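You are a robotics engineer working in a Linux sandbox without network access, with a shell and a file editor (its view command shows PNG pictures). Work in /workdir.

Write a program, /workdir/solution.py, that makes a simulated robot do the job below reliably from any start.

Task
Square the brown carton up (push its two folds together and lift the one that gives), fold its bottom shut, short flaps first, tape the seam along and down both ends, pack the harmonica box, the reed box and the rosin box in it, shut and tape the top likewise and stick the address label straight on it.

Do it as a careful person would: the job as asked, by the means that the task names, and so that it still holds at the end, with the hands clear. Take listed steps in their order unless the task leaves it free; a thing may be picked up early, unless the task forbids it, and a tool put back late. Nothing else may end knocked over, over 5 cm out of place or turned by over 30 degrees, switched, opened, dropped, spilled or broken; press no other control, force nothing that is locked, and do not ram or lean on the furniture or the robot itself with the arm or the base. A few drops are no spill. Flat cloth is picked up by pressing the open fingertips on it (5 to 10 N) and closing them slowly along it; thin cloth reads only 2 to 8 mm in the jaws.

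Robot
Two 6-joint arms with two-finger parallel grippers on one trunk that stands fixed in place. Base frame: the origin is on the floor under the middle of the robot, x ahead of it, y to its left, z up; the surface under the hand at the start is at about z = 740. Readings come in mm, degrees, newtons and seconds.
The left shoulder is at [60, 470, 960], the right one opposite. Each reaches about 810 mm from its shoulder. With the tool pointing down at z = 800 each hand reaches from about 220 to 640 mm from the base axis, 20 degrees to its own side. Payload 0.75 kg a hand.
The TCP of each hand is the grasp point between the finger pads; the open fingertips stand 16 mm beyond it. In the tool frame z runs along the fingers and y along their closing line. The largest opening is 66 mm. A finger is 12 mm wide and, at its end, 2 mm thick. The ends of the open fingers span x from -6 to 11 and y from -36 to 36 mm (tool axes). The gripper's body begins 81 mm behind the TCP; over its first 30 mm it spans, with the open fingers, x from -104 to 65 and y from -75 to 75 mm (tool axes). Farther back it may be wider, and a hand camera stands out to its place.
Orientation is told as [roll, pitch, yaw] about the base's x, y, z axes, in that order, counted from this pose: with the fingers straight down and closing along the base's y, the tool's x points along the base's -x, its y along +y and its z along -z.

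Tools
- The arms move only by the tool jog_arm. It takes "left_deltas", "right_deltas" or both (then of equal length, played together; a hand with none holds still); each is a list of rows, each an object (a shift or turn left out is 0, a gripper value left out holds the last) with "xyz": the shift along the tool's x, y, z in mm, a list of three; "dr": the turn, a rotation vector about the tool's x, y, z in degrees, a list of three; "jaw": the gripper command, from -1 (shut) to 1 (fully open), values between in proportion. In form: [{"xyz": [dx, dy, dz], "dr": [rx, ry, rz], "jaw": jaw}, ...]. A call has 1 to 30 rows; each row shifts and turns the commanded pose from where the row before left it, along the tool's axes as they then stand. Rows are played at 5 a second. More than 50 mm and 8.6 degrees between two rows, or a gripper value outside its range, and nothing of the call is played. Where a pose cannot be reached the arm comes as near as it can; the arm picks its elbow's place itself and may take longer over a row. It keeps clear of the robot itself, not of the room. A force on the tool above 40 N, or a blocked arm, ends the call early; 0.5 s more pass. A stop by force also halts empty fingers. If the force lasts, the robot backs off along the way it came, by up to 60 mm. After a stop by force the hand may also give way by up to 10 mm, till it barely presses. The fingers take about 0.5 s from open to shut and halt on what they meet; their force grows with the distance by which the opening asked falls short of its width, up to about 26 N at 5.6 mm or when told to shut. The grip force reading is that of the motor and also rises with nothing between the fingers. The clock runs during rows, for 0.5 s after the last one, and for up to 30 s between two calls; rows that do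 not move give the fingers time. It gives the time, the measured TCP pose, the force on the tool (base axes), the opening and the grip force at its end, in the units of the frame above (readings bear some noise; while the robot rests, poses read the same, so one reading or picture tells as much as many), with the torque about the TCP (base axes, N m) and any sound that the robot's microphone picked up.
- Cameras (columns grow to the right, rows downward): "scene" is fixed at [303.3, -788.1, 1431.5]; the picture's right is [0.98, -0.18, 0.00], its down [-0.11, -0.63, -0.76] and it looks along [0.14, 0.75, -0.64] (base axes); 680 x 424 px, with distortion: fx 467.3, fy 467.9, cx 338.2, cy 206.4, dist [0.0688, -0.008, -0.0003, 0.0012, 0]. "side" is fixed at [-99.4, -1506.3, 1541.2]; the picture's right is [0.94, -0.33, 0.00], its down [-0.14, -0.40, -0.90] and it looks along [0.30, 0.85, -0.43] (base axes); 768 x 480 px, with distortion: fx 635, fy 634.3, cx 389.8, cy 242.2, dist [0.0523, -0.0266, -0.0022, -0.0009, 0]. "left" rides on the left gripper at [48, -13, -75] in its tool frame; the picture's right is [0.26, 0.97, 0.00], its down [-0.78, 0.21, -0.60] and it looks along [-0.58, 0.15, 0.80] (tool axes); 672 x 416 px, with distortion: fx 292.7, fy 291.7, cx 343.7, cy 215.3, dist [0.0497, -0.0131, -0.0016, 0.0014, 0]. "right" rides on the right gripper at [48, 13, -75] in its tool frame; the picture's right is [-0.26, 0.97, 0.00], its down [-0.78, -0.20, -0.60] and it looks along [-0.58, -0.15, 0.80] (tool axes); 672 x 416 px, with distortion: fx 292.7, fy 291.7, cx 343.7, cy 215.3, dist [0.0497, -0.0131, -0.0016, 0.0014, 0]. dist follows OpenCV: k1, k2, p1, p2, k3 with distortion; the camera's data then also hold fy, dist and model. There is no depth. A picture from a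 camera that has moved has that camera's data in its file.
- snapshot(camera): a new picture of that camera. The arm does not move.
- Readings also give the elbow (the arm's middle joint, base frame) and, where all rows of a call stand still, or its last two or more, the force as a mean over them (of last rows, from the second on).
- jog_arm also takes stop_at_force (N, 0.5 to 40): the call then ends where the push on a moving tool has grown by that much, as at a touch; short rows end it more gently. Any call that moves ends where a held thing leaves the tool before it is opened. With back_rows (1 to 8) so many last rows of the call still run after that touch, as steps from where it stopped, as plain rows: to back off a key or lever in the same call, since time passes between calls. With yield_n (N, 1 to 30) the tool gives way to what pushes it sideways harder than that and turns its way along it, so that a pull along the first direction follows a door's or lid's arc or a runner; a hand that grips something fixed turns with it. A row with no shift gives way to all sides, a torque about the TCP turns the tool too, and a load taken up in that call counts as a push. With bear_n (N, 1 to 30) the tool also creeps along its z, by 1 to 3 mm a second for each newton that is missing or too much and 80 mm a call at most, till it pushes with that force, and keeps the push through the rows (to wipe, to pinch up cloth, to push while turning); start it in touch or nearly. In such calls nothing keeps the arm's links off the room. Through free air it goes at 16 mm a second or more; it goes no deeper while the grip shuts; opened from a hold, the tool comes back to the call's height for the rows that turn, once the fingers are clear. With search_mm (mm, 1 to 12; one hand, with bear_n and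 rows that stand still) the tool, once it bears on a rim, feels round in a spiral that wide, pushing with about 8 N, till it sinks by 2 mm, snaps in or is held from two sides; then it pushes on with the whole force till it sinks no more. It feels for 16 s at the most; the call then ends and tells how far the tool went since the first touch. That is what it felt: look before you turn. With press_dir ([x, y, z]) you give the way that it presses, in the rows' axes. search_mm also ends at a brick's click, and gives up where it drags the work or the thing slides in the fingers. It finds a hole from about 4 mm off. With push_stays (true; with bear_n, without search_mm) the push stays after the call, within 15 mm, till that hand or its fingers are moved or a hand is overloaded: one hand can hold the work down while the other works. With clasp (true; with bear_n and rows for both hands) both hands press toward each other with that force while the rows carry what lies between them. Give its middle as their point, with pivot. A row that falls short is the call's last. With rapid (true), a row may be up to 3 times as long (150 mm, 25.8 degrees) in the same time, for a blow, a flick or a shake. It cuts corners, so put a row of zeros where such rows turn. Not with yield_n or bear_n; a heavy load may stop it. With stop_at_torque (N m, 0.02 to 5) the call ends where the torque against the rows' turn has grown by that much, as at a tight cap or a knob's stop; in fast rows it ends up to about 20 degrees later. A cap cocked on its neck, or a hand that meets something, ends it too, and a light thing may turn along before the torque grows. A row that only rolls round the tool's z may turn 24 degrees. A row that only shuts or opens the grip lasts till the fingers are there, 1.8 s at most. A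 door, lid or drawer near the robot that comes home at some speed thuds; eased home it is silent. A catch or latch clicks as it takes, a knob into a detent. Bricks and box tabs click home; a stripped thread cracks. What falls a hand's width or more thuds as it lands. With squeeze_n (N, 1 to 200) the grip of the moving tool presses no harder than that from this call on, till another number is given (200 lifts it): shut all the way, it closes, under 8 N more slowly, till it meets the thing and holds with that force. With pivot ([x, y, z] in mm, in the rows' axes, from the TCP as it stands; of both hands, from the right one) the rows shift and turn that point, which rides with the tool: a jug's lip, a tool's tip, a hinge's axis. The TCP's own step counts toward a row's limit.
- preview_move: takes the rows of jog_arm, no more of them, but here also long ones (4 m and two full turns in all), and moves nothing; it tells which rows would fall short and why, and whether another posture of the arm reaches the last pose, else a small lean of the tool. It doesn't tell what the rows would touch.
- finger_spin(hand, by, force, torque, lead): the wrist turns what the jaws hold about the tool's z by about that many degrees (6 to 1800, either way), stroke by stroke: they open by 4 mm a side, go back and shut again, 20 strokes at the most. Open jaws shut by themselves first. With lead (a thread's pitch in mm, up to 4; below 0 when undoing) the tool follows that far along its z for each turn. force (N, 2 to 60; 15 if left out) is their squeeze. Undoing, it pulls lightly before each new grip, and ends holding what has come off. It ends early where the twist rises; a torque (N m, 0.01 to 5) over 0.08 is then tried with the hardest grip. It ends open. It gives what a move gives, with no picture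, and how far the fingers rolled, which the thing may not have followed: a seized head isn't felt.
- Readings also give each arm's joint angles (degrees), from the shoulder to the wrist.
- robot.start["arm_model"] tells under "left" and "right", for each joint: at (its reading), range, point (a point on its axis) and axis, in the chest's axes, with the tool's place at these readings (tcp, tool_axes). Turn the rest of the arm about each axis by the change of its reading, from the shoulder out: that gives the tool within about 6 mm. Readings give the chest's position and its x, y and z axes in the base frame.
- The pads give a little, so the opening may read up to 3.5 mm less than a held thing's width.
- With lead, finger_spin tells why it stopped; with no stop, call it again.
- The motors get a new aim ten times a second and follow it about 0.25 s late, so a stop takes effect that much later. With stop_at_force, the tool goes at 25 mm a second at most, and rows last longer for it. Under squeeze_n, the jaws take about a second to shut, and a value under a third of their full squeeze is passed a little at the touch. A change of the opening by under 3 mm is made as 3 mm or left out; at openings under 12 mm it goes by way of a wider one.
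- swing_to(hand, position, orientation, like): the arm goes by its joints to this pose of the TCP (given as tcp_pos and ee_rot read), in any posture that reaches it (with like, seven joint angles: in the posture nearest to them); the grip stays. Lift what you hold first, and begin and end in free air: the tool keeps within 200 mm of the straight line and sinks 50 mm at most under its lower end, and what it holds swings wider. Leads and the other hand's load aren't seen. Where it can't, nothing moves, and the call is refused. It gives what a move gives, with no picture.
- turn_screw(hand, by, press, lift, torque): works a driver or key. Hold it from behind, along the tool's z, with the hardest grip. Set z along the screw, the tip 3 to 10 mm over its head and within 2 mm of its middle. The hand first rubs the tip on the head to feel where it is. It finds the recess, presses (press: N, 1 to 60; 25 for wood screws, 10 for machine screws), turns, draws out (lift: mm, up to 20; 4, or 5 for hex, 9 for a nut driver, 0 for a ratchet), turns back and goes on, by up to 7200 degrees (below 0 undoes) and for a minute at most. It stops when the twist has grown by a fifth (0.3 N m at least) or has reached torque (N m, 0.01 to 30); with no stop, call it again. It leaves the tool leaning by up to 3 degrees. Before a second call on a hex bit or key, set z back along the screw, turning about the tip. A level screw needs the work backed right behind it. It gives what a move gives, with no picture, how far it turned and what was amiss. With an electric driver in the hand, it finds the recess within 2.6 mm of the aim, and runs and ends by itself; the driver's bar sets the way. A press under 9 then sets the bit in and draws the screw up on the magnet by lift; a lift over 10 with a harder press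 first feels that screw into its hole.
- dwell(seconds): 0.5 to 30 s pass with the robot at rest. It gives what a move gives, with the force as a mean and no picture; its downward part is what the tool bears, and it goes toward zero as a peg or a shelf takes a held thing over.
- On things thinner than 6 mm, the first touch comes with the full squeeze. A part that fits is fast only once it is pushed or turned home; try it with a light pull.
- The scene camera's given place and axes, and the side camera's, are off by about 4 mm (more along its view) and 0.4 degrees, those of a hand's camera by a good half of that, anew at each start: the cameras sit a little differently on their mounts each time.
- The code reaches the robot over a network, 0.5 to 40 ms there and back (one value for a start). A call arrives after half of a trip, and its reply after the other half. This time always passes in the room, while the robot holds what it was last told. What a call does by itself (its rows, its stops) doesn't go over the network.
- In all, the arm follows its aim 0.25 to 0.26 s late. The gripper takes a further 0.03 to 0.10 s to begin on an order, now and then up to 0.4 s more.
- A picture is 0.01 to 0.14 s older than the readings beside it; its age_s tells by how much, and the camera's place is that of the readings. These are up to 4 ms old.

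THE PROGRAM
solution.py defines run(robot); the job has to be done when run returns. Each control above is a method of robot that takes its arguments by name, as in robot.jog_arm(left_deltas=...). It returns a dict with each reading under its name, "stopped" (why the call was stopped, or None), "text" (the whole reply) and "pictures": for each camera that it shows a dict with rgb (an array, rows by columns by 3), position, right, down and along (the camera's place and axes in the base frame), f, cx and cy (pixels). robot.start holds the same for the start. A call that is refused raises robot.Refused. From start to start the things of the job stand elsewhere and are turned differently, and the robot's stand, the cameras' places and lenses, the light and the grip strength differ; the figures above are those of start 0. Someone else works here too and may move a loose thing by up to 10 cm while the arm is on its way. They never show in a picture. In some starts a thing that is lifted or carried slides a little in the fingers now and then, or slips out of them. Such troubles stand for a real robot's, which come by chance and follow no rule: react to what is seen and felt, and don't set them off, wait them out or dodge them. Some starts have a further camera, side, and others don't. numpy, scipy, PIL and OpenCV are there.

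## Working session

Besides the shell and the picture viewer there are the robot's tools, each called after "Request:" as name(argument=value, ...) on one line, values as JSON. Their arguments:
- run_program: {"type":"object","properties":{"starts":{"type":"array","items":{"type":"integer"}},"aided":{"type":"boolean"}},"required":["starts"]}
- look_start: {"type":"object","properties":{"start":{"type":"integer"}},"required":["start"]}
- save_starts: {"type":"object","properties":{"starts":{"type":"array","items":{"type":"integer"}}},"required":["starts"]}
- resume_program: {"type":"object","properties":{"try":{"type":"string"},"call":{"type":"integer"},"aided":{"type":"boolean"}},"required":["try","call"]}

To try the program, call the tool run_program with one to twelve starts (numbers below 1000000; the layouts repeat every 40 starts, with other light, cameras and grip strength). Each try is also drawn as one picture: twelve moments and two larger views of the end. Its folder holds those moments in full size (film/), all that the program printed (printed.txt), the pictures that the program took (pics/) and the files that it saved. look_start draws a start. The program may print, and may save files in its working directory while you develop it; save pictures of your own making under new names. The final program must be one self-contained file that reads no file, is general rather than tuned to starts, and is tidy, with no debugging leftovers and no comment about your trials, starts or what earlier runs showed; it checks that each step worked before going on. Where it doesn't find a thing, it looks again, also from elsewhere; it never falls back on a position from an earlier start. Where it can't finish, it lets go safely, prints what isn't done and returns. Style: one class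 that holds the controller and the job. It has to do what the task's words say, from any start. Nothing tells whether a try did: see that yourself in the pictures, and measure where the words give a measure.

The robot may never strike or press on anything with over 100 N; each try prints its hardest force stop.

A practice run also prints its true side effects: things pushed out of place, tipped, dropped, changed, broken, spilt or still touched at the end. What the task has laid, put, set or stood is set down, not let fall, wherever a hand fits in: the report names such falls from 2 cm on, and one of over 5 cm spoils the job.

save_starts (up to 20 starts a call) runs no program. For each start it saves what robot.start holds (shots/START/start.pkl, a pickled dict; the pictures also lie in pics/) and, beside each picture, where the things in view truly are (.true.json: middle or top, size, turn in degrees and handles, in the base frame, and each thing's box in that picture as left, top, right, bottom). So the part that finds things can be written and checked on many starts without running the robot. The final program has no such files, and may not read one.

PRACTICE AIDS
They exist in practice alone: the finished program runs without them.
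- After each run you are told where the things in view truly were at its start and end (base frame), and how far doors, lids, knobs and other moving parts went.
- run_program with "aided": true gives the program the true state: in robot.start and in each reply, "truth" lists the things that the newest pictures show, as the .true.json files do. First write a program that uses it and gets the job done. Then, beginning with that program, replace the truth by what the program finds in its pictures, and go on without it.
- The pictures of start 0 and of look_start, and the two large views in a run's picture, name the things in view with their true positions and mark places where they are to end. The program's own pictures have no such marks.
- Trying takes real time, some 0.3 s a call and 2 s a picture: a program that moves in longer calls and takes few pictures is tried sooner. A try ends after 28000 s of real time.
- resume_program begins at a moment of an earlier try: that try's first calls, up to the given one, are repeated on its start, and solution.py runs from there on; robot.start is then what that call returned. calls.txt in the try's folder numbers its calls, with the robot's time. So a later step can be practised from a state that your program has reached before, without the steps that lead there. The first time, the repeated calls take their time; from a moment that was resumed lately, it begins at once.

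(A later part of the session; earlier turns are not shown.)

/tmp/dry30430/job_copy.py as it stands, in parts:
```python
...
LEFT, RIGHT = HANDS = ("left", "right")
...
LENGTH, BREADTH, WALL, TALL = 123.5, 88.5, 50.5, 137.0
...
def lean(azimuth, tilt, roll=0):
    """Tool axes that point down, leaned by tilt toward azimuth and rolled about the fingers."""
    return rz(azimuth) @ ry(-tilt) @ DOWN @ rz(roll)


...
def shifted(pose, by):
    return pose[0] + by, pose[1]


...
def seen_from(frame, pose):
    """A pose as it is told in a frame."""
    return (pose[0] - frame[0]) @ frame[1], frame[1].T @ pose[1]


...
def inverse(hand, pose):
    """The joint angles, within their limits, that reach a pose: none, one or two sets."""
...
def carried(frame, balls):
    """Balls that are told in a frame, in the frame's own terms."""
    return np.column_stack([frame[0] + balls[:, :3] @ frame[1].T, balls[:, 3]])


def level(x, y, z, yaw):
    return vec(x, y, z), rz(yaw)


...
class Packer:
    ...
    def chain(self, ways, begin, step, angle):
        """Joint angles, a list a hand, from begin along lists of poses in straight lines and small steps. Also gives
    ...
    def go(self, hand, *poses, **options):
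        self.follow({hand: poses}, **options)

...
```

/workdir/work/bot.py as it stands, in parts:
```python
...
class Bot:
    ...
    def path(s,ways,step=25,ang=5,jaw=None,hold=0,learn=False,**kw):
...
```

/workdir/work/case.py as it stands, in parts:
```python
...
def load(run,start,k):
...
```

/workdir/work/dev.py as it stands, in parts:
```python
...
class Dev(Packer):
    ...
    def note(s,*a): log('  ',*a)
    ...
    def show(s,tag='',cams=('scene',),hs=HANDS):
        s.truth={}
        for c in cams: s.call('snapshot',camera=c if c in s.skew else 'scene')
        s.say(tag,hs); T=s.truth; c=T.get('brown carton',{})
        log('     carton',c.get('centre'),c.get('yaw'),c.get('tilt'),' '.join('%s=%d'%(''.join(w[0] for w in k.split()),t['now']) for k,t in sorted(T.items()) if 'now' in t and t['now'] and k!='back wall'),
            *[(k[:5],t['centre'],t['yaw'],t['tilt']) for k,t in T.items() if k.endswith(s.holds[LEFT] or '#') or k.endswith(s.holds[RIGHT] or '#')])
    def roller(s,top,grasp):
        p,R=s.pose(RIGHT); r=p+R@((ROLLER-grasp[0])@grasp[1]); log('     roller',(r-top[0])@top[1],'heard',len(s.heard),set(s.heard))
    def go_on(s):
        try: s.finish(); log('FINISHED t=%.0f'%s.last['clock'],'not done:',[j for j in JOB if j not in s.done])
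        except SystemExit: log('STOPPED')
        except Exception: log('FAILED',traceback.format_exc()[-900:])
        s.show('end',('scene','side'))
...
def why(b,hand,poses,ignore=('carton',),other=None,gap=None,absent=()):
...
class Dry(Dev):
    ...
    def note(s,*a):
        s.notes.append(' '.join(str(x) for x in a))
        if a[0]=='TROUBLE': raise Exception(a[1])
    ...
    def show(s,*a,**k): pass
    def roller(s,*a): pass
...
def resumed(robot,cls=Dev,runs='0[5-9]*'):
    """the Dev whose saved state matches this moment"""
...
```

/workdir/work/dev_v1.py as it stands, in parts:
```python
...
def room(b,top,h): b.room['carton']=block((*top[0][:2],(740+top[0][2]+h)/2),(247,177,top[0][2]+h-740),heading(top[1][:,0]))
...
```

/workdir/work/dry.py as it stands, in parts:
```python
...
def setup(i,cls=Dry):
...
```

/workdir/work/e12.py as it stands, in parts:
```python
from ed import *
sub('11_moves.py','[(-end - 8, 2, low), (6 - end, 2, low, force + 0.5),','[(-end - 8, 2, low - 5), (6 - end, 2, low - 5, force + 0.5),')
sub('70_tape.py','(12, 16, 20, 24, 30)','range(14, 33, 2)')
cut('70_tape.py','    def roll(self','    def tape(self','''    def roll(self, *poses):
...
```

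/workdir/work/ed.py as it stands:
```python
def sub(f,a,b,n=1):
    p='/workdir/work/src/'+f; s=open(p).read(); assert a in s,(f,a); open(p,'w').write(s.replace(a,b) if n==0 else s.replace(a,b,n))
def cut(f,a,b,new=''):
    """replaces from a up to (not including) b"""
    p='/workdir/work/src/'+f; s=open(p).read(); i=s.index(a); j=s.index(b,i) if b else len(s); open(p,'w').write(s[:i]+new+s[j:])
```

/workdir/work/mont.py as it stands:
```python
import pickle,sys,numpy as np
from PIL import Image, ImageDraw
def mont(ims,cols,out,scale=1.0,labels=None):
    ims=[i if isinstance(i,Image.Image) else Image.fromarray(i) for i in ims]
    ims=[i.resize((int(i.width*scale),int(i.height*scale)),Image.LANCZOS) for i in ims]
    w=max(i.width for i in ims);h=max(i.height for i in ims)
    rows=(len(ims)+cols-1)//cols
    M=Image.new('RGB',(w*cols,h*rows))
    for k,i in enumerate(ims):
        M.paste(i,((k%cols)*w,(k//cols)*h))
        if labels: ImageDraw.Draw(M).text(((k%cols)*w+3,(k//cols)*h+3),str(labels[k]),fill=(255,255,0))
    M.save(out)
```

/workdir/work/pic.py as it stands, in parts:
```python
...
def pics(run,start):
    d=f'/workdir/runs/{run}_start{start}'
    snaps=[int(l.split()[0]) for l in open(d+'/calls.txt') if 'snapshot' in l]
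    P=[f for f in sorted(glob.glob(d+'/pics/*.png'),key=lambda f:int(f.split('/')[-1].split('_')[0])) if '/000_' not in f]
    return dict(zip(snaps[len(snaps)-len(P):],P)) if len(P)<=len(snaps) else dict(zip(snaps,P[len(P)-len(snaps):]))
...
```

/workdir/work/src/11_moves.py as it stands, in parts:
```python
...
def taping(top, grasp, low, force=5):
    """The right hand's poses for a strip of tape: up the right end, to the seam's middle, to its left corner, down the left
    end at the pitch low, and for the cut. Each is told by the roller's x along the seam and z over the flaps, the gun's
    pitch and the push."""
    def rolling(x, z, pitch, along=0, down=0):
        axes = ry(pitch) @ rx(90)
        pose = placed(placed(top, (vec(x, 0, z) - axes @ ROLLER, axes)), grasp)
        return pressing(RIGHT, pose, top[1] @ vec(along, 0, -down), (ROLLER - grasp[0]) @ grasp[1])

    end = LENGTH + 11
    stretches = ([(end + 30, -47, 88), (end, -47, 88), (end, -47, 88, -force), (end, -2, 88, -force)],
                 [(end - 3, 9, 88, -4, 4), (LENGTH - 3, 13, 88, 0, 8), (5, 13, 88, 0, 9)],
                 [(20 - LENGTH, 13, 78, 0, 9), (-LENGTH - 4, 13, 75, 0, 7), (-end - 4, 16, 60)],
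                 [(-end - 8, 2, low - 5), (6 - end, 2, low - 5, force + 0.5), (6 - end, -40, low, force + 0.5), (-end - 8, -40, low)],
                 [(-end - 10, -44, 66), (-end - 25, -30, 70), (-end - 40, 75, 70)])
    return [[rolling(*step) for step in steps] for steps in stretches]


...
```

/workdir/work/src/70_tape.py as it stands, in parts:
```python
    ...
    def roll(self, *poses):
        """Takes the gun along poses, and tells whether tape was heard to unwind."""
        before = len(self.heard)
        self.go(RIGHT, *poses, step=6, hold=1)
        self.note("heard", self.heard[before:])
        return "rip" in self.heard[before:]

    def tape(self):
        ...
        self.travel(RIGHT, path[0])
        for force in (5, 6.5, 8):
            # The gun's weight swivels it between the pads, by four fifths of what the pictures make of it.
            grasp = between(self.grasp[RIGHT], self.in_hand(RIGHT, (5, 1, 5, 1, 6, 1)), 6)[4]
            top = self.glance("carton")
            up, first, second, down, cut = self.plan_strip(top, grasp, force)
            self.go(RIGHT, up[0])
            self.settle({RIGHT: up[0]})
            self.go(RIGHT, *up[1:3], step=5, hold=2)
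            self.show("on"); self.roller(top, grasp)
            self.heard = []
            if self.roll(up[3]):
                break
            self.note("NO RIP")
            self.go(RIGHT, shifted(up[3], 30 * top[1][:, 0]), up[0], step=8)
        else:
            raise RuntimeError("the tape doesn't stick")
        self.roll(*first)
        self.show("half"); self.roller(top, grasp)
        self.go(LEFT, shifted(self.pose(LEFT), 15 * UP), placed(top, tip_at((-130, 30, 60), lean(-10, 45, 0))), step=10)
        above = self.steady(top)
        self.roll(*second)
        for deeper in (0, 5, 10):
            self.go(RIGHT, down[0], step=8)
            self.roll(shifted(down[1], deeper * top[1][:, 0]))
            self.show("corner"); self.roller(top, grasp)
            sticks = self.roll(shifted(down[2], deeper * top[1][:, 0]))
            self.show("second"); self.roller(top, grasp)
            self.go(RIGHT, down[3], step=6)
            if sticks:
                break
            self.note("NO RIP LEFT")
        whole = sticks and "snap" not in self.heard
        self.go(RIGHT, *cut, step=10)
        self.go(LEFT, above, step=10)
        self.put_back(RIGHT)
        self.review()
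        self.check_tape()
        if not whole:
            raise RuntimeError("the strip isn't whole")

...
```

```bash
cd /workdir; grep -vE "case|chosen|carton \[" runs/062*/log.txt | cut -c1-150 | sed -E 's/flat x[-0-9.]+ //; s/slid \[[^]]*\] //; s/ a0\.[0-9]$//' | tail -42
```

```text
resuming /workdir/runs/061_start11/s13.pkl
near #324 L p[ 338  -75 1044] e[ 1 -1  2] F[-2  6 -1] g65.6 R p[ 435 -202  950] e[ 5  2 10] F[4 1 8] g0.0
both #329 L p[336 -77 947] e[ 6 -9 42] F[ 0  2 21] g65.6 R p[ 434 -203  947] e[3 1 7] F[ 3 -2  7] g0.0
lifted #348 L p[336 -79 947] e[  5 -10  42] F[ 0  4 22] g65.6 R p[ 509 -626  875] e[-1 -1 -1] F[  0   0 -10] g21.8
(134.5,-47,88,-5)      roller [141.   5. -50.] p85 z-1.2 give [0.7 0.9 3.4] g22.4 e [17. -6.  2.] T 91 []
(134.5,-25,88,-5)      roller [141.  11. -29.] p84 z-2.6 give [1.8 2.4 4.5] g22.4 e [15. -5.  1.] T 92 ['rip']
(134.5,-3,88,-5)       roller [142.   7.  -9.] p84 z-1.2 give [1.3 1.2 5.1] g22.4 e [14. -5. -1.] T 92 []
(134.5,6,88,-2.5)      roller [139.  13.   3.] p85 z-3.7 give [2.2 3.5 4.1] g22.4 e [ 3. -1. -1.] T 92 []
(127.5,19,88)          roller [130.  12.  18.] p88 z-3.9 give [1.6 3.6 0.7] g21.8 e [ 1.  0. -1.] T 92 []
(83.5,19,88)           roller [86. 12. 19.] p88 z-3.9 give [1.3 3.5 0.6] g21.8 e [1. 0. 1.] T 92 []
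  SOUND #385 heard: snap, rip
(83.5,14,88,0,8)       roller [85. 10. 14.] p88 z-3.6 give [ 1.1  3.2 -0.1] g21.8 e [-1.  1. 20.] T 92 ['snap', 'rip']
(53.5,14,88,0,8)       roller [57.  8. 14.] p88 z-3.4 give [-0.2  2.9 -0.3] g21.8 e [ 2. -0. 20.] T 92 ['rip']
(53.5,22,88)           roller [53.  6. 25.] p88 z-2.6 give [-0.7  2.3  0.3] g21.8 e [-0. -2.  5.] T 92 []
(-1.5,22,88)           roller [-1.  7. 23.] p88 z-2.8 give [-0.   2.3  0.1] g21.8 e [ 0. -0.  2.] T 92 []
  SOUND #401 heard: snap, rip
(-1.5,14,88,0,8)       roller [-1.  9. 13.] p88 z-3.2 give [ 1.1  2.6 -0.4] g21.8 e [-1.  2. 19.] T 91 ['snap', 'rip']
(-20,14,85,0,8)        roller [-20.   5.  13.] p86 z-2.7 give [ 1.1  2.6 -0.5] g21.8 e [ 2. -1. 19.] T 90 ['rip']
(-20,22,85)            roller [-22.   5.  24.] p86 z-2.3 give [ 1.   1.9 -0.5] g21.8 e [-1. -1.  2.] T 90 []
(-45,22,82)            roller [-48.   8.  24.] p83 z-3.0 give [ 1.1  2.4 -0.5] g21.8 e [0. 1. 2.] T 90 []
(-45,14,82,0,8)        roller [-48.   6.  14.] p83 z-1.9 give [ 1.   1.5 -0.9] g21.8 e [-0.  2. 19.] T 90 ['rip']
(-100,14,78,0,8)       roller [-99.   1.  14.] p79 z-0.2 give [ 0.8  0.  -1.1] g21.8 e [ 4.  1. 19.] T 89 ['rip', 'rip'] a0
(-127.5,13,75,0,4)     roller [-133.   -6.    6.] p77 z1.0 give [ 0.8 -0.  -1.1] g21.8 e [-1. -2.  3.] T 88 []
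(-142.5,12,50)         roller [-148.   -3.   11.] p52 z0.6 give [-1.   0.2 -1. ] g21.8 e [ 0. -2.  2.] T 89 []
(-142.5,2,14)          roller [-138.  -21.    2.] p13 z4.1 give [-2.  -7.3  1.3] g21.8 e [ 1. -1.  3.] T 89 []
(-134.5,0,14,2)        roller [-128.  -21.   -7.] p15 z5.4 give [-2.8 -7.6 -0.6] g21.8 e [-3. -1. -3.] T 89 []
(-134.5,-14,14,2)      roller [-128.  -22.  -16.] p15 z4.8 give [-2.6 -7.9 -0.6] g21.8 e [-2. -1.  4.] T 89 []
(-134.5,-14,14,4)      roller [-128.  -20.  -18.] p15 z5.2 give [-3.  -7.2 -0.8] g21.8 e [-10.  -4.   2.] T 89 []
(-134.5,-28,14,4)      roller [-129.  -20.  -30.] p15 z5.1 give [-3.  -7.4 -0.8] g21.8 e [-10.  -3.   3.] T 89 ['rip'] a
(-134.5,-28,14,6)      roller [-127.  -20.  -32.] p14 z5.3 give [-3.2 -6.9  0.3] g21.8 e [-17.  -6.   1.] T 89 []
(-134.5,-42,14,6)      roller [-130.  -20.  -46.] p16 z5.4 give [-3.1 -7.3 -2.2] g21.8 e [-16.  -5.   4.] T 89 ['rip'] a
(-144.5,-42,14)        roller [-145.  -22.  -47.] p17 z4.9 give [-3.  -7.5 -2.3] g21.8 e [ 0. -0.  4.] T 89 []
(-159.5,-30,70)        roller [-168.   -5.  -31.] p72 z1.1 give [-0.5 -1.2 -2.1] g21.8 e [-3. -1.  1.] T 89 []
  SOUND #473 heard: snap
(-174.5,75,70)         roller [-182.  -10.   75.] p73 z2.7 give [-1.1 -2.8 -2.7] g21.8 e [ 0. -3.  2.] T 90 ['snap']
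down #484 L p[441 -48 984] e[ 1 -1  1] F[ 2 -2 -2] g0.0 R p[ 512 -625  770] e[ 2 -2  4] F[-5  2  3] g21.8
   tape left [76.1 77.1] [42.3 44.2]
   tape left [71.2 72.3] [44.6 45.7]
   tape right [42.7 72.2] [43.2 44.3]
the tape is missing at the right end
last 501
```

```bash
cd /workdir; cat work/pic.py | head -20; ls runs/062*/pics | tail -12
```

```text
import sys,glob,os;sys.path.insert(0,'/workdir/work')
from mont import *
def pics(run,start):
    d=f'/workdir/runs/{run}_start{start}'
    snaps=[int(l.split()[0]) for l in open(d+'/calls.txt') if 'snapshot' in l]
    P=[f for f in sorted(glob.glob(d+'/pics/*.png'),key=lambda f:int(f.split('/')[-1].split('_')[0])) if '/000_' not in f]
    return dict(zip(snaps[len(snaps)-len(P):],P)) if len(P)<=len(snaps) else dict(zip(snaps,P[len(P)-len(snaps):]))
def get(run,start,n,cam):
    P=pics(run,start); return P[max(k for k in P if k<=n and cam in os.path.basename(P[k]))]
if __name__=='__main__':
    # pic.py cols scale crop|- run:start:call:cam ...
    I=[];N=[]
    for a in sys.argv[4:]:
        run,start,ns,cam=a.split(':')[:4]
        for n in ns.split(','):
            i=Image.open(get(run,start,int(n),cam)).convert('RGB'); crop=(a.split(':')+[sys.argv[3]])[4]
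            I.append(i if crop=='-' else i.crop([int(v) for v in crop.split(',')])); N.append(f'{start}:{n}')
    mont(I,int(sys.argv[1]),'/workdir/work/c1.png',float(sys.argv[2]),N)
537_right.json
537_right.png
538_scene.json
538_scene.png
539_side.json
539_side.png
541_left.json
541_left.png
543_right.json
543_right.png
545_right.json
545_right.png
```

```bash
cd /workdir; python3 -c "
import sys; sys.path.insert(0,'work')
from mont import *
I=[Image.open('runs/062_start11/pics/%s.png'%n).convert('RGB') for n in ('541_left','543_right')]
mont(I,2,'/workdir/work/c1.png',1,['l','r'])"
```

```text
(no output)
```

View /workdir/work/c1.png

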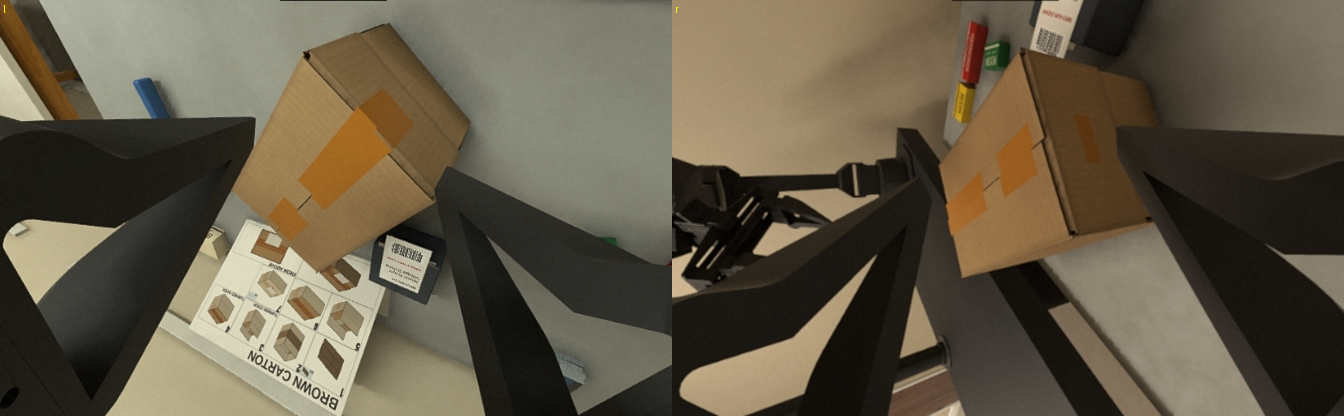

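```bash
cd /workdir; python3 - <<'EOF'
import sys; sys.path.insert(0,'work')
from pic import *
P=pics('062','11'); ks=sorted(P); print([(k,P[k].split('/')[-1]) for k in ks if 335<k<372])
EOF
python3 work/pic.py 2 1.0 - 062:11:341:right 062:11:362:right 062:11:362:scene:300,60,680,300 062:11:362:side:400,100,700,300
```

```text
[(336, '380_right.png'), (337, '381_scene.png'), (338, '382_side.png'), (340, '384_right.png'), (341, '385_scene.png'), (342, '386_side.png'), (348, '392_scene.png'), (351, '395_scene.png'), (352, '396_right.png'), (353, '397_left.png'), (354, '398_side.png'), (355, '399_scene.png'), (356, '400_side.png'), (362, '406_scene.png'), (363, '407_right.png'), (364, '408_side.png'), (366, '410_scene.png'), (367, '411_right.png'), (368, '412_side.png'), (370, '414_scene.png'), (371, '415_right.png')]
```

View /workdir/work/c1.png

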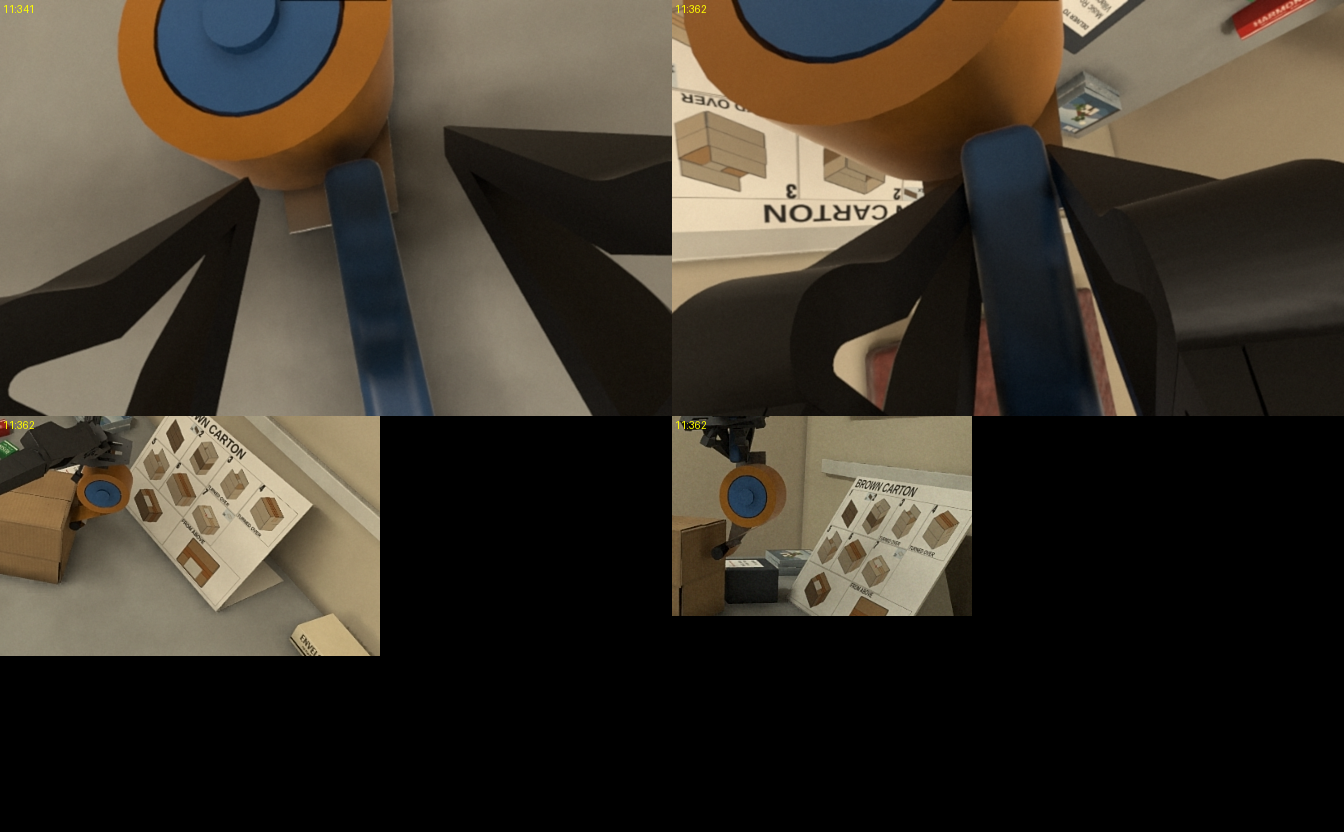

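```bash
cd /workdir/work; cat > e13.py <<'EOF'
from ed import *
cut('11_moves.py','    stretches = ([','    return [[rolling','''    stretches = ([(end + 18, -44, 104), (end, -44, 104), (end, -44, 104, -force), (end, -3, 104, -force)],
                 [(end, 5, 102, -2.5), (end - 7, 16, 98), (LENGTH - 11, 14, 95, 0, 4), (LENGTH - 22, 14, 92, 0, 8), (5, 14, 88, 0, 8)],
                 [(20 - LENGTH, 14, 78, 0, 8), (-LENGTH, 13, 75, 0, 5), (-end - 4, 16, 60)],
                 [(-end - 8, 0, low - 5), (3 - end, 0, low - 5, force + 0.5), (3 - end, -42, low, force + 0.5), (-end - 8, -42, low)],
                 [(-end - 10, -44, 66), (-end - 25, -30, 70), (-end - 40, 75, 70)])
''')
sub('70_tape.py','''            self.go(RIGHT, *up[1:3], step=5, hold=2)
            self.show("on"); self.roller(top, grasp)
            self.heard = []
            if self.roll(up[3]):
                break
''','''            if self.roll(*up[1:]):
                self.show("on"); self.roller(top, grasp)
                break
''')
sub('70_tape.py','''        self.roll(*first)
''','''        self.heard = []
        self.roll(*first)
''')
cut('70_tape.py','        for deeper in','        self.go(RIGHT, *cut','''        whole = "snap" not in self.heard
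        for deeper in (0, 5):
            self.go(RIGHT, down[0], step=8)
            sticks = self.roll(*[shifted(pose, deeper * top[1][:, 0]) for pose in down[1:3]])
            self.show("second"); self.roller(top, grasp)
            self.go(RIGHT, down[3], step=6)
            if sticks:
                break
            self.note("NO RIP LEFT")
''')
sub('70_tape.py','''        self.go(RIGHT, *poses, step=6, hold=1)
''','''        self.go(RIGHT, *poses, step=5, hold=1)
''')
EOF
python3 e13.py; sed -n '/def tape(/,/def check_tape/p' src/70_tape.py; cat > ../solution.py <<'EOF'
import sys; sys.path.insert(0,'/workdir/work')
from dev import *
def run(robot):
    b=resumed(robot); b.stop_at='turn the carton'; b.go_on()
EOF
(./dryall > /tmp/dryall.txt 2>&1 &)
```

```text
    def tape(self):
        """Holds the flaps shut with the left hand, and tapes up the right end, along the seam and down the left end."""
        top = self.hold_shut()
        self.take_gun(TAPING_GRASP)
        score, path = self.rate(RIGHT, sum(taping(top, self.grasp[RIGHT], 30), []), ("carton",))
        self.note("taping score", score)
        if score < 0:
            raise RuntimeError("the gun doesn't reach along the seam")
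        self.travel(RIGHT, path[0])
        for force in (5, 6.5, 8):
            # The gun's weight swivels it between the pads, by four fifths of what the pictures make of it.
            grasp = between(self.grasp[RIGHT], self.in_hand(RIGHT, (5, 1, 5, 1, 6, 1)), 6)[4]
            top = self.glance("carton")
            up, first, second, down, cut = self.plan_strip(top, grasp, force)
            self.go(RIGHT, up[0])
            self.settle({RIGHT: up[0]})
            if self.roll(*up[1:]):
                self.show("on"); self.roller(top, grasp)
                break
            self.note("NO RIP")
            self.go(RIGHT, shifted(up[3], 30 * top[1][:, 0]), up[0], step=8)
        else:
            raise RuntimeError("the tape doesn't stick")
        self.heard = []
        self.roll(*first)
        self.show("half"); self.roller(top, grasp)
        self.go(LEFT, shifted(self.pose(LEFT), 15 * UP), placed(top, tip_at((-130, 30, 60), lean(-10, 45, 0))), step=10)
        above = self.steady(top)
        self.roll(*second)
        whole = "snap" not in self.heard
        for deeper in (0, 5):
            self.go(RIGHT, down[0], step=8)
            sticks = self.roll(*[shifted(pose, deeper * top[1][:, 0]) for pose in down[1:3]])
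            self.show("second"); self.roller(top, grasp)
            self.go(RIGHT, down[3], step=6)
            if sticks:
                break
            self.note("NO RIP LEFT")
        self.go(RIGHT, *cut, step=10)
        self.go(LEFT, above, step=10)
        self.put_back(RIGHT)
        self.review()
        self.check_tape()
        if not whole:
            raise RuntimeError("the strip isn't whole")

    def check_tape(self):
```

Request:
resume_program(try="061_start11", call=315, aided=true)

```text
start 11: the program ran to its end; ended at 990 s after 253 calls; force stops 0; side effects: none; picture: runs/063_start11/film.png
truly, at the start (base frame, mm): brown carton middle [352.0, -204.0, 742.0], turned -68.0 degrees; harmonica box middle [310.0, 237.0, 755.0], turned 143.0 degrees; brown carton inside top [311.0, -221.0, 828.0], turned -68.0 degrees; reed box middle [352.0, 98.0, 753.0], turned -104.0 degrees; rosin box middle [500.0, 210.0, 754.0], turned 110.0 degrees; address label middle [594.0, -19.0, 815.0], turned -91.0 degrees; brown carton back wall middle [417.0, -361.0, 752.0], turned to 178.0 degrees (shut 90.0, open 0.0); brown carton back top flap middle [504.0, -326.0, 752.0], turned to 0.0 degrees (shut 90.0, open 0.0); brown carton left wall middle [339.0, -172.0, 749.0], turned to 2.0 degrees (shut 90.0, open 0.0); brown carton front top flap middle [439.0, -168.0, 742.0], turned to 0.0 degrees (shut 90.0, open 0.0); brown carton left top flap middle [422.0, -137.0, 749.0], turned to 0.0 degrees (shut 90.0, open 0.0); brown carton right wall middle [430.0, -394.0, 745.0], turned to 2.0 degrees (shut 90.0, open 0.0); brown carton back bottom flap middle [330.0, -397.0, 752.0], turned to 0.0 degrees (shut 90.0, open 0.0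); brown carton right top flap middle [513.0, -360.0, 745.0], turned to -0.0 degrees (shut 90.0, open 0.0); brown carton front bottom flap middle [265.0, -240.0, 742.0], turned to 0.0 degrees (shut 90.0, open 0.0); brown carton left bottom flap middle [256.0, -206.0, 749.0], turned to 0.0 degrees (shut 90.0, open 0.0)
truly, at the end (base frame, mm): brown carton middle [345.0, -199.0, 876.0], turned -38.0 degrees; harmonica box middle [482.0, 311.0, 755.0], turned -179.0 degrees; brown carton inside top [398.0, -130.0, 921.0], turned -38.0 degrees; reed box middle [367.0, 323.0, 753.0], turned -180.0 degrees; rosin box middle [500.0, 210.0, 754.0], turned 110.0 degrees; address label middle [594.0, -19.0, 815.0], turned -91.0 degrees; brown carton front bottom flap middle [367.0, -171.0, 953.0], turned to 53.4 degrees (shut 90.0, open 0.0); brown carton right bottom flap middle [464.0, -179.0, 924.0], turned to 89.2 degrees (shut 90.0, open 0.0); brown carton right wall middle [498.0, -206.0, 876.0], turned to 87.7 degrees (shut 90.0, open 0.0); brown carton back bottom flap middle [435.0, -93.0, 953.0], turned to 53.4 degrees (shut 90.0, open 0.0); blue tape gun middle [547.0, -595.0, 769.0], turned 13.0 degrees; brown carton front top flap middle [346.0, -198.0, 783.0], turned to 0.8 degrees (shut 90.0, open 0.0); brown carton left bottom flap middle [338.0, -85.0, 924.0], turned to 88.9 degrees (shut 90.0, open 0.0); brown carton right top flap middle [497.0, -206.0, 787.0], turned to 0.1 degrees (shut 90.0, open 0.0)
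truly, parts that move: brown carton back wall turns from 90 (shut) to 0 (open) degrees: 178 at the start, 90.9 to 178 on the way, 92.3 at the end; brown carton back top flap turns from 90 (shut) to 0 (open) degrees: 0 at the start, -0.4 to 3.9 on the way, 1 at the end; brown carton left wall turns from 90 (shut) to 0 (open) degrees: 2 at the start, 2 to 89.1 on the way, 87.7 at the end; brown carton front top flap turns from 90 (shut) to 0 (open) degrees: 0 at the start, -1.1 to 3.3 on the way, 0.8 at the end; brown carton left top flap turns from 90 (shut) to 0 (open) degrees: 0 at the start, -0.1 to 0 on the way, -0.1 at the end; brown carton right wall turns from 90 (shut) to 0 (open) degrees: 2 at the start, 2 to 89.1 on the way, 87.7 at the end; brown carton back bottom flap turns from 90 (shut) to 0 (open) degrees: 0 at the start, 0 to 90.3 on the way, 53.4 at the end; brown carton right top flap turns from 90 (shut) to 0 (open) degrees: -0 at the start, -0 to 0.1 on the way, 0.1 at the end
Couldn't tape the bottom: the gun doesn't reach along the seam.
Couldn't tape the bottom: the gun doesn't reach along the seam.
Couldn't tape the bottom: the gun doesn't reach along the seam.
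Couldn't tape the bottom: the gun doesn't reach along the seam.
Giving up, as it didn't manage to tape the bottom. Not done: tape the bottom, turn the carton over, pack the reed box, pack the harmonica box, pack the rosin box, fold the short top flaps, tape the top, lay the label on, press the label down.
```

```bash
cd /workdir; grep -vE "case|chosen|carton \[" runs/063*/log.txt | cut -c1-150 | sed -E 's/L p.*g[0-9.]+ R/R/' | tail -32; cat /tmp/dryall.txt
```

```text
== s16 #349 t=663 15:36 recover
down #358 R p[ 511 -624  769] e[2 0 4] F[-5  2  3] g21.8
== s17 #368 t=694 15:36 tape the bottom
near #377 R p[ 431 -185  948] e[5 1 6] F[8 3 6] g0.0
both #382 R p[ 429 -185  948] e[4 0 5] F[5 2 3] g0.0
lifted #402 R p[ 511 -624  874] e[ 0 -1 -2] F[ -1   1 -10] g21.8
   taping score -2.999999999999872
   TROUBLE the gun doesn't reach along the seam
== s18 #402 t=741 15:37 recover
down #411 R p[ 516 -623  772] e[4 1 4] F[-5  3  3] g21.8
== s19 #421 t=771 15:38 move the carton for taping its bottom
towed #430 R p[ 250 -288 1177] e[ 0 -2  2] F[ 1  0 -1] g65.9
== s20 #440 t=798 15:38 tape the bottom
near #448 R p[ 437 -199  949] e[0 0 4] F[ 2 -1  8] g0.0
both #453 R p[ 437 -199  947] e[0 0 2] F[ 2 -1  6] g0.0
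lifted #472 R p[ 511 -624  873] e[-2 -1 -3] F[ 0  0 -9] g21.8
   taping score -2.9999999999999574
   TROUBLE the gun doesn't reach along the seam
== s21 #472 t=842 15:39 recover
down #481 R p[ 514 -624  770] e[1 0 4] F[-5  2  2] g21.8
== s22 #491 t=873 15:40 tape the bottom
near #500 R p[ 435 -185  948] e[2 4 6] F[6 4 4] g0.0
both #505 R p[ 434 -185  948] e[1 3 5] F[4 2 4] g0.0
lifted #525 R p[ 513 -623  874] e[-1  0 -2] F[  0   0 -10] g21.8
   taping score -2.9999999999998437
   TROUBLE the gun doesn't reach along the seam
== s23 #525 t=920 15:41 recover
down #534 R p[ 514 -621  768] e[2 0 5] F[-6  2  2] g21.8
== s24 #544 t=950 15:42 move the carton for taping its bottom
towed #552 R p[ 254 -286 1177] e[ 1 -1  2] F[ 1  0 -1] g65.9
FINISHED t=990 not done: ['tape the bottom', 'turn the carton over', 'pack the reed box', 'pack the harmonica box', 'pack the rosin box', 'fold the sh
end #568 R p[ 349 -470 1093] e[-2  0 -1] F[3 1 5] g65.9

0 FAIL at tape the bottom: the gun doesn't reach along the seam t=561 calls 220 cpu 12 min score -3
2 FAIL at tape the bottom: the gun doesn't reach along the seam t=499 calls 190 cpu 10 min score -3
4 FAIL at tape the bottom: the gun doesn't reach along the seam t=477 calls 181 cpu 5 min score -2
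6 FAIL at tape the bottom: the gun doesn't reach along the seam t=525 calls 209 cpu 33 min score -3
8 FAIL at tape the bottom: the gun doesn't reach along the seam t=472 calls 182 cpu 10 min score -3
10 FAIL at tape the bottom: the gun doesn't reach along the seam t=540 calls 207 cpu 32 min score -2
12 FAIL at tape the bottom: the gun doesn't reach along the seam t=464 calls 179 cpu 4 min score -3
14 FAIL at tape the bottom: the gun doesn't reach along the seam t=524 calls 202 cpu 9 min score -3
16 FAIL at tape the bottom: the gun doesn't reach along the seam t=449 calls 175 cpu 5 min score -3
18 FAIL at tape the bottom: the gun doesn't reach along the seam t=456 calls 177 cpu 8 min score -3
20 FAIL at tape the bottom: the gun doesn't reach along the seam t=433 calls 155 cpu 13 min score -3
22 FAIL at tape the bottom: the gun doesn't reach along the seam t=509 calls 195 cpu 24 min score -3
24 FAIL at tape the bottom: the gun doesn't reach along the seam t=427 calls 166 cpu 4 min score -2
26 FAIL at tape the bottom: the gun doesn't reach along the seam t=450 calls 172 cpu 4 min score -3
28 FAIL at tape the bottom: the gun doesn't reach along the seam t=507 calls 200 cpu 6 min score -2
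30 FAIL at tape the bottom: the gun doesn't reach along the seam t=501 calls 194 cpu 15 min score -2
32 FAIL at tape the bottom: the gun doesn't reach along the seam t=471 calls 181 cpu 6 min score -3
34 FAIL at tape the bottom: the gun doesn't reach along the seam t=518 calls 197 cpu 15 min score -3
36 FAIL at tape the bottom: the gun doesn't reach along the seam t=468 calls 185 cpu 18 min score -3
38 FAIL at tape the bottom: the gun doesn't reach along the seam t=454 calls 172 cpu 4 min score -3
1 FAIL at tape the bottom: the gun doesn't reach along the seam t=439 calls 161 cpu 7 min score -4
3 FAIL at tape the bottom: the gun doesn't reach along the seam t=491 calls 189 cpu 7 min score -3
5 FAIL at tape the bottom: the gun doesn't reach along the seam t=514 calls 200 cpu 7 min score -2
7 FAIL at tape the bottom: the gun doesn't reach along the seam t=463 calls 180 cpu 4 min score -3
9 FAIL at tape the bottom: the gun doesn't reach along the seam t=439 calls 166 cpu 4 min score -3
11 FAIL at tape the bottom: the gun doesn't reach along the seam t=478 calls 180 cpu 6 min score -3
13 FAIL at tape the bottom: the gun doesn't reach along the seam t=493 calls 186 cpu 8 min score -3
15 FAIL at tape the bottom: the gun doesn't reach along the seam t=464 calls 179 cpu 4 min score -3
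17 FAIL at tape the bottom: the gun doesn't reach along the seam t=468 calls 179 cpu 4 min score -2
19 FAIL at tape the bottom: the gun doesn't reach along the seam t=485 calls 181 cpu 12 min score -2
21 FAIL at tape the bottom: the gun doesn't reach along the seam t=530 calls 204 cpu 13 min score -2
23 FAIL at tape the bottom: the gun doesn't reach along the seam t=513 calls 203 cpu 5 min score -3
25 FAIL at tape the bottom: the gun doesn't reach along the seam t=491 calls 190 cpu 23 min score -2
27 FAIL at tape the bottom: the gun doesn't reach along the seam t=456 calls 175 cpu 6 min score -3
29 FAIL at tape the bottom: the gun doesn't reach along the seam t=452 calls 174 cpu 5 min score -3
31 FAIL at tape the bottom: the gun doesn't reach along the seam t=466 calls 179 cpu 6 min score -3
33 FAIL at tape the bottom: the gun doesn't reach along the seam t=453 calls 173 cpu 4 min score -2
35 FAIL at tape the bottom: the gun doesn't reach along the seam t=471 calls 177 cpu 9 min score -4
37 FAIL at tape the bottom: the gun doesn't reach along the seam t=426 calls 156 cpu 4 min score -3
39 FAIL at tape the bottom: the gun doesn't reach along the seam t=577 calls 226 cpu 19 min score -3
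```

```bash
cd /workdir/work; cat > des4.py <<'EOF'
import sys; sys.path.insert(0,'/workdir/work')
from dry import *
b=setup(11)
b.last['right_finger_gap']=22; b.load[RIGHT]=carried(seen_from(TAPING_GRASP,ORIGIN),GUN); del b.room['gun']; del b.room['carton']
for n in ITEMS: del b.room[n]
for z in (927,842):
  for t in (45,52):
    top=level(398,-135,z,-38); P=sum(taping(top,(TAPING_GRASP[0],lean(0,t,180)),24),[])
    print(z,t,why(b,RIGHT,P,gap=22))
    for first in inverse(RIGHT,P[0]):
        f=b.chain({RIGHT:P[1:]},{RIGHT:first},20,5)
        if f and t==45: print(*[f[0][RIGHT][k][2:].round().astype(int) for k in f[1]]); break
EOF
python3 des4.py
```

```text
927 45 ['q4 -77..44 q5 44..86 q6 -51..45 q3>71 q2<35 clutter 18 first 18', 'jump']
[ 74  44  63 -51] [ 78  44  61 -51] [ 79  44  61 -50] [ 72  42  67 -44] [ 71  40  66 -44] [ 73  35  63 -43] [ 79  32  59 -42] [ 83  28  56 -40] [ 94  12  47 -21] [ 95 -23  49  17] [ 93 -30  52  24] [ 86 -49  64  33] [ 76 -77  87  35] [ 79 -77  86  35] [ 83 -76  82  41] [ 80 -75  83  41] [ 97 -48  53  41] [ 94 -43  53  38] [ 72 -37  70  24]
927 52 ['q4 -73..37 q5 55..93 q6 -44..40 q3>61 q2<39 clutter 24 first 24', 'jump']
842 45 ['q4 -78..51 q5 28..84 q6 -64..60 q3>79 q2<43 shelf 13 first 18', 'jump']
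[ 85  50  53 -64] [ 89  51  51 -64] [ 89  52  51 -63] [ 85  48  56 -56] [ 85  46  54 -56] [ 88  42  51 -54] [ 93  39  46 -53] [ 97  35  42 -51] [108  17  31 -27] [108 -32  35  29] [106 -40  39  37] [ 98 -56  55  47] [ 79 -78  84  46] [ 82 -78  84  46] [ 86 -77  80  52] [ 83 -76  80  52] [107 -59  44  57] [105 -54  43  54] [ 89 -42  57  36]
842 52 ['q4 -73..41 q5 39..90 q6 -54..52 q3>70 q2<46 shelf 16 first 24', 'jump']
```

```bash
cd /workdir/work; python3 - <<'EOF'
from ed import *
sub('11_moves.py','(end + 18, -44, 104)','(end + 26, -44, 104)')
EOF
python3 dry.py "[11]"; (./dryall > /tmp/dryall.txt 2>&1 &)
```

```text
11 OK t=1258 calls 461 cpu 10 min score 2
```

Request:
resume_program(try="061_start11", call=315, aided=true)

```text
start 11: the program ran to its end; ended at 1321 s after 370 calls; force stops 0; side effects: none; picture: runs/064_start11/film.png
truly, at the start (base frame, mm): brown carton middle [352.0, -204.0, 742.0], turned -68.0 degrees; harmonica box middle [310.0, 237.0, 755.0], turned 143.0 degrees; brown carton inside top [311.0, -221.0, 828.0], turned -68.0 degrees; reed box middle [352.0, 98.0, 753.0], turned -104.0 degrees; rosin box middle [500.0, 210.0, 754.0], turned 110.0 degrees; address label middle [594.0, -19.0, 815.0], turned -91.0 degrees; brown carton back wall middle [417.0, -361.0, 752.0], turned to 178.0 degrees (shut 90.0, open 0.0); brown carton back top flap middle [504.0, -326.0, 752.0], turned to 0.0 degrees (shut 90.0, open 0.0); brown carton left wall middle [339.0, -172.0, 749.0], turned to 2.0 degrees (shut 90.0, open 0.0); brown carton front top flap middle [439.0, -168.0, 742.0], turned to 0.0 degrees (shut 90.0, open 0.0); brown carton left top flap middle [422.0, -137.0, 749.0], turned to 0.0 degrees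 (shut 90.0, open 0.0); brown carton right wall middle [430.0, -394.0, 745.0], turned to 2.0 degrees (shut 90.0, open 0.0); brown carton back bottom flap middle [330.0, -397.0, 752.0], turned to 0.0 degrees (shut 90.0, open 0.0); brown carton right top flap middle [513.0, -360.0, 745.0], turned to -0.0 degrees (shut 90.0, open 0.0); brown carton front bottom flap middle [265.0, -240.0, 742.0], turned to 0.0 degrees (shut 90.0, open 0.0); brown carton left bottom flap middle [256.0, -206.0, 749.0], turned to 0.0 degrees (shut 90.0, open 0.0)
truly, at the end (base frame, mm): brown carton middle [349.0, -197.0, 876.0], turned -36.0 degrees; harmonica box middle [482.0, 311.0, 755.0], turned -179.0 degrees; brown carton inside top [400.0, -127.0, 921.0], turned -36.0 degrees; reed box middle [367.0, 323.0, 753.0], turned -180.0 degrees; rosin box middle [500.0, 210.0, 754.0], turned 110.0 degrees; address label middle [594.0, -19.0, 815.0], turned -91.0 degrees; brown carton front bottom flap middle [374.0, -162.0, 927.0], turned to 90.2 degrees (shut 90.0, open 0.0); brown carton right bottom flap middle [466.0, -174.0, 923.0], turned to 90.2 degrees (shut 90.0, open 0.0); brown carton right wall middle [500.0, -200.0, 876.0], turned to 88.3 degrees (shut 90.0, open 0.0); brown carton front top flap middle [349.0, -196.0, 783.0], turned to 1.5 degrees (shut 90.0, open 0.0); brown carton back bottom flap middle [429.0, -95.0, 927.0], turned to 90.3 degrees (shut 90.0, open 0.0); blue tape gun middle [559.0, -598.0, 769.0], turned 12.0 degrees; brown carton left bottom flap middle [337.0, -83.0, 923.0], turned to 90.2 degrees (shut 90.0, open 0.0); brown carton right top flap middle [500.0, -200.0, 787.0], turned to -0.0 degrees (shut 90.0, open 0.0)
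truly, parts that move: brown carton back wall turns from 90 (shut) to 0 (open) degrees: 178 at the start, 90.9 to 178 on the way, 91.7 at the end; brown carton back top flap turns from 90 (shut) to 0 (open) degrees: 0 at the start, -0.3 to 4.1 on the way, 0.6 at the end; brown carton left wall turns from 90 (shut) to 0 (open) degrees: 2 at the start, 2 to 89.1 on the way, 88.3 at the end; brown carton front top flap turns from 90 (shut) to 0 (open) degrees: 0 at the start, -1.7 to 2.5 on the way, 1.5 at the end; brown carton left top flap turns from 90 (shut) to 0 (open) degrees: 0 at the start, 0 to 0 on the way, -0 at the end; brown carton right wall turns from 90 (shut) to 0 (open) degrees: 2 at the start, 2 to 89.1 on the way, 88.3 at the end; brown carton back bottom flap turns from 90 (shut) to 0 (open) degrees: 0 at the start, 0 to 90.3 on the way, 90.3 at the end; brown carton right top flap turns from 90 (shut) to 0 (open) degrees: -0 at the start, -0 to -0 on the way, -0 at the end
Couldn't tape the bottom: the tape is missing at the left end.
Couldn't tape the bottom: the strip isn't whole.
Couldn't tape the bottom: the strip isn't whole.
Couldn't tape the bottom: the strip isn't whole.
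Giving up, as it didn't manage to tape the bottom. Not done: tape the bottom, turn the carton over, pack the reed box, pack the harmonica box, pack the rosin box, fold the short top flaps, tape the top, lay the label on, press the label down.
```

```bash
cd /workdir; grep -vE "case|chosen|carton \[" runs/064*/log.txt | cut -c1-150 | sed -E 's/L p.*g[0-9.]+ R/R/' | head -32; head -8 /tmp/dryall.txt
```

```text
resuming /workdir/runs/063_start11/s14.pkl
== s15 #315 t=617 16:01 look the table over
== s16 #315 t=617 16:01 tape the bottom
near #324 R p[ 435 -202  949] e[ 3  2 10] F[5 1 8] g0.0
both #329 R p[ 434 -203  947] e[3 2 7] F[3 0 7] g0.0
lifted #348 R p[ 509 -625  875] e[-1  0 -1] F[ 0  0 -9] g21.8
   taping score 4.999999999999844
   low 14
   heard ['rip', 'rip']
on #360 R p[ 569 -246 1088] e[  7 -13  -2] F[-5 -4 -9] g22.7
     roller [126.2   1.7  -5.1] heard 2 {'rip'}
  SOUND #362 heard: snap
   heard ['rip', 'snap']
half #363 R p[ 432 -147 1120] e[ 2 -1 16] F[6 2 7] g22.1
     roller [ 8.2 -0.3 11.1] heard 2 {'rip', 'snap'}
   heard []
   heard []
second #372 R p[176  48 956] e[-9  3 -3] F[-5 11 -6] g21.8
     roller [-120.4    0.3  -45.3] heard 2 {'rip', 'snap'}
   NO RIP LEFT
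   heard []
second #376 R p[177  45 955] e[-11   3  -4] F[-5 12 -6] g22.1
     roller [-117.8   -0.7  -46.3] heard 2 {'rip', 'snap'}
   NO RIP LEFT
down #386 R p[ 513 -625  771] e[ 3 -1  4] F[-5  3  4] g21.8
   tape left [41.  41.5] [42.5 44.3]
   TROUBLE the tape is missing at the left end
== s17 #399 t=779 16:05 recover
== s18 #407 t=788 16:05 tape the bottom
near #416 R p[ 440 -194  948] e[-2  4 -2] F[2 2 2] g0.0
both #421 R p[ 440 -194  947] e[-2  3 -2] F[2 3 3] g0.0
lifted #441 R p[ 514 -627  874] e[ 0 -1 -2] F[-1  1 -9] g21.8
0(2) 2(2) 4(2) 6(2) 8(2) 10(2) 12(2) 16(2) 18(1) 20(2) 22(2) 24(2) 26(2) 28(2) 30(1) 32(2) 34(1) 36(2) 38(2) 3(1) 5(1) 7(2) 9(2) 11(2) 13(2) 15(2) 17(2) 19(3) 21(2) 23(1) 25(2) 27(1) 29(2) 31(2) 33(2) 39(2) 
14 FAIL at take the label: there is no room or reach for the next move t=1175 calls 427 cpu 16 min score 2
1 FAIL at tape the bottom: the gun doesn't reach along the seam t=439 calls 161 cpu 6 min score -10
35 FAIL at tape the bottom: the gun doesn't reach along the seam t=471 calls 177 cpu 7 min score -10
37 FAIL at tape the bottom: the gun doesn't reach along the seam t=426 calls 156 cpu 3 min score -4
```

```bash
cd /workdir; grep -E "heard \[|in_hand|^==|tape (left|right)|^half|^on|^second|SOUND" runs/064*/log.txt | sed -E 's/L p.*g[0-9.]+ R p\[[^]]*\]//; s/shift.*turn/turn/; s/fit \[[^]]*\]//; s/truth.*yaw.://' | cut -c1-90 | tail -n +3 | head -70 | paste - - | column -t -s$'\t' | cut -c1-170; grep -A1 "^half\|^on" runs/064*/log.txt | grep -o "('blue.*"; python3 work/pic.py 3 1.4 - 064:11:360,363,372:scene:200,40,520,260 064:11:399:left:100,0,560,330 064:11:398:scene:200,40,520,260
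```

```text
('blue ', [573.0, -252.0, 1046.0], 137.0, 91)
('blue ', [436.0, -165.0, 1082.0], -126.0, 78)
('blue ', [571.0, -253.0, 1045.0], 139.0, 91)
('blue ', [440.0, -160.0, 1083.0], 39.0, 92)
('blue ', [573.0, -253.0, 1046.0], 136.0, 91)
('blue ', [441.0, -159.0, 1083.0], 31.0, 92)
('blue ', [574.0, -256.0, 1045.0], 137.0, 91)
('blue ', [440.0, -164.0, 1082.0], -132.0, 88)bash: column: command not found
```

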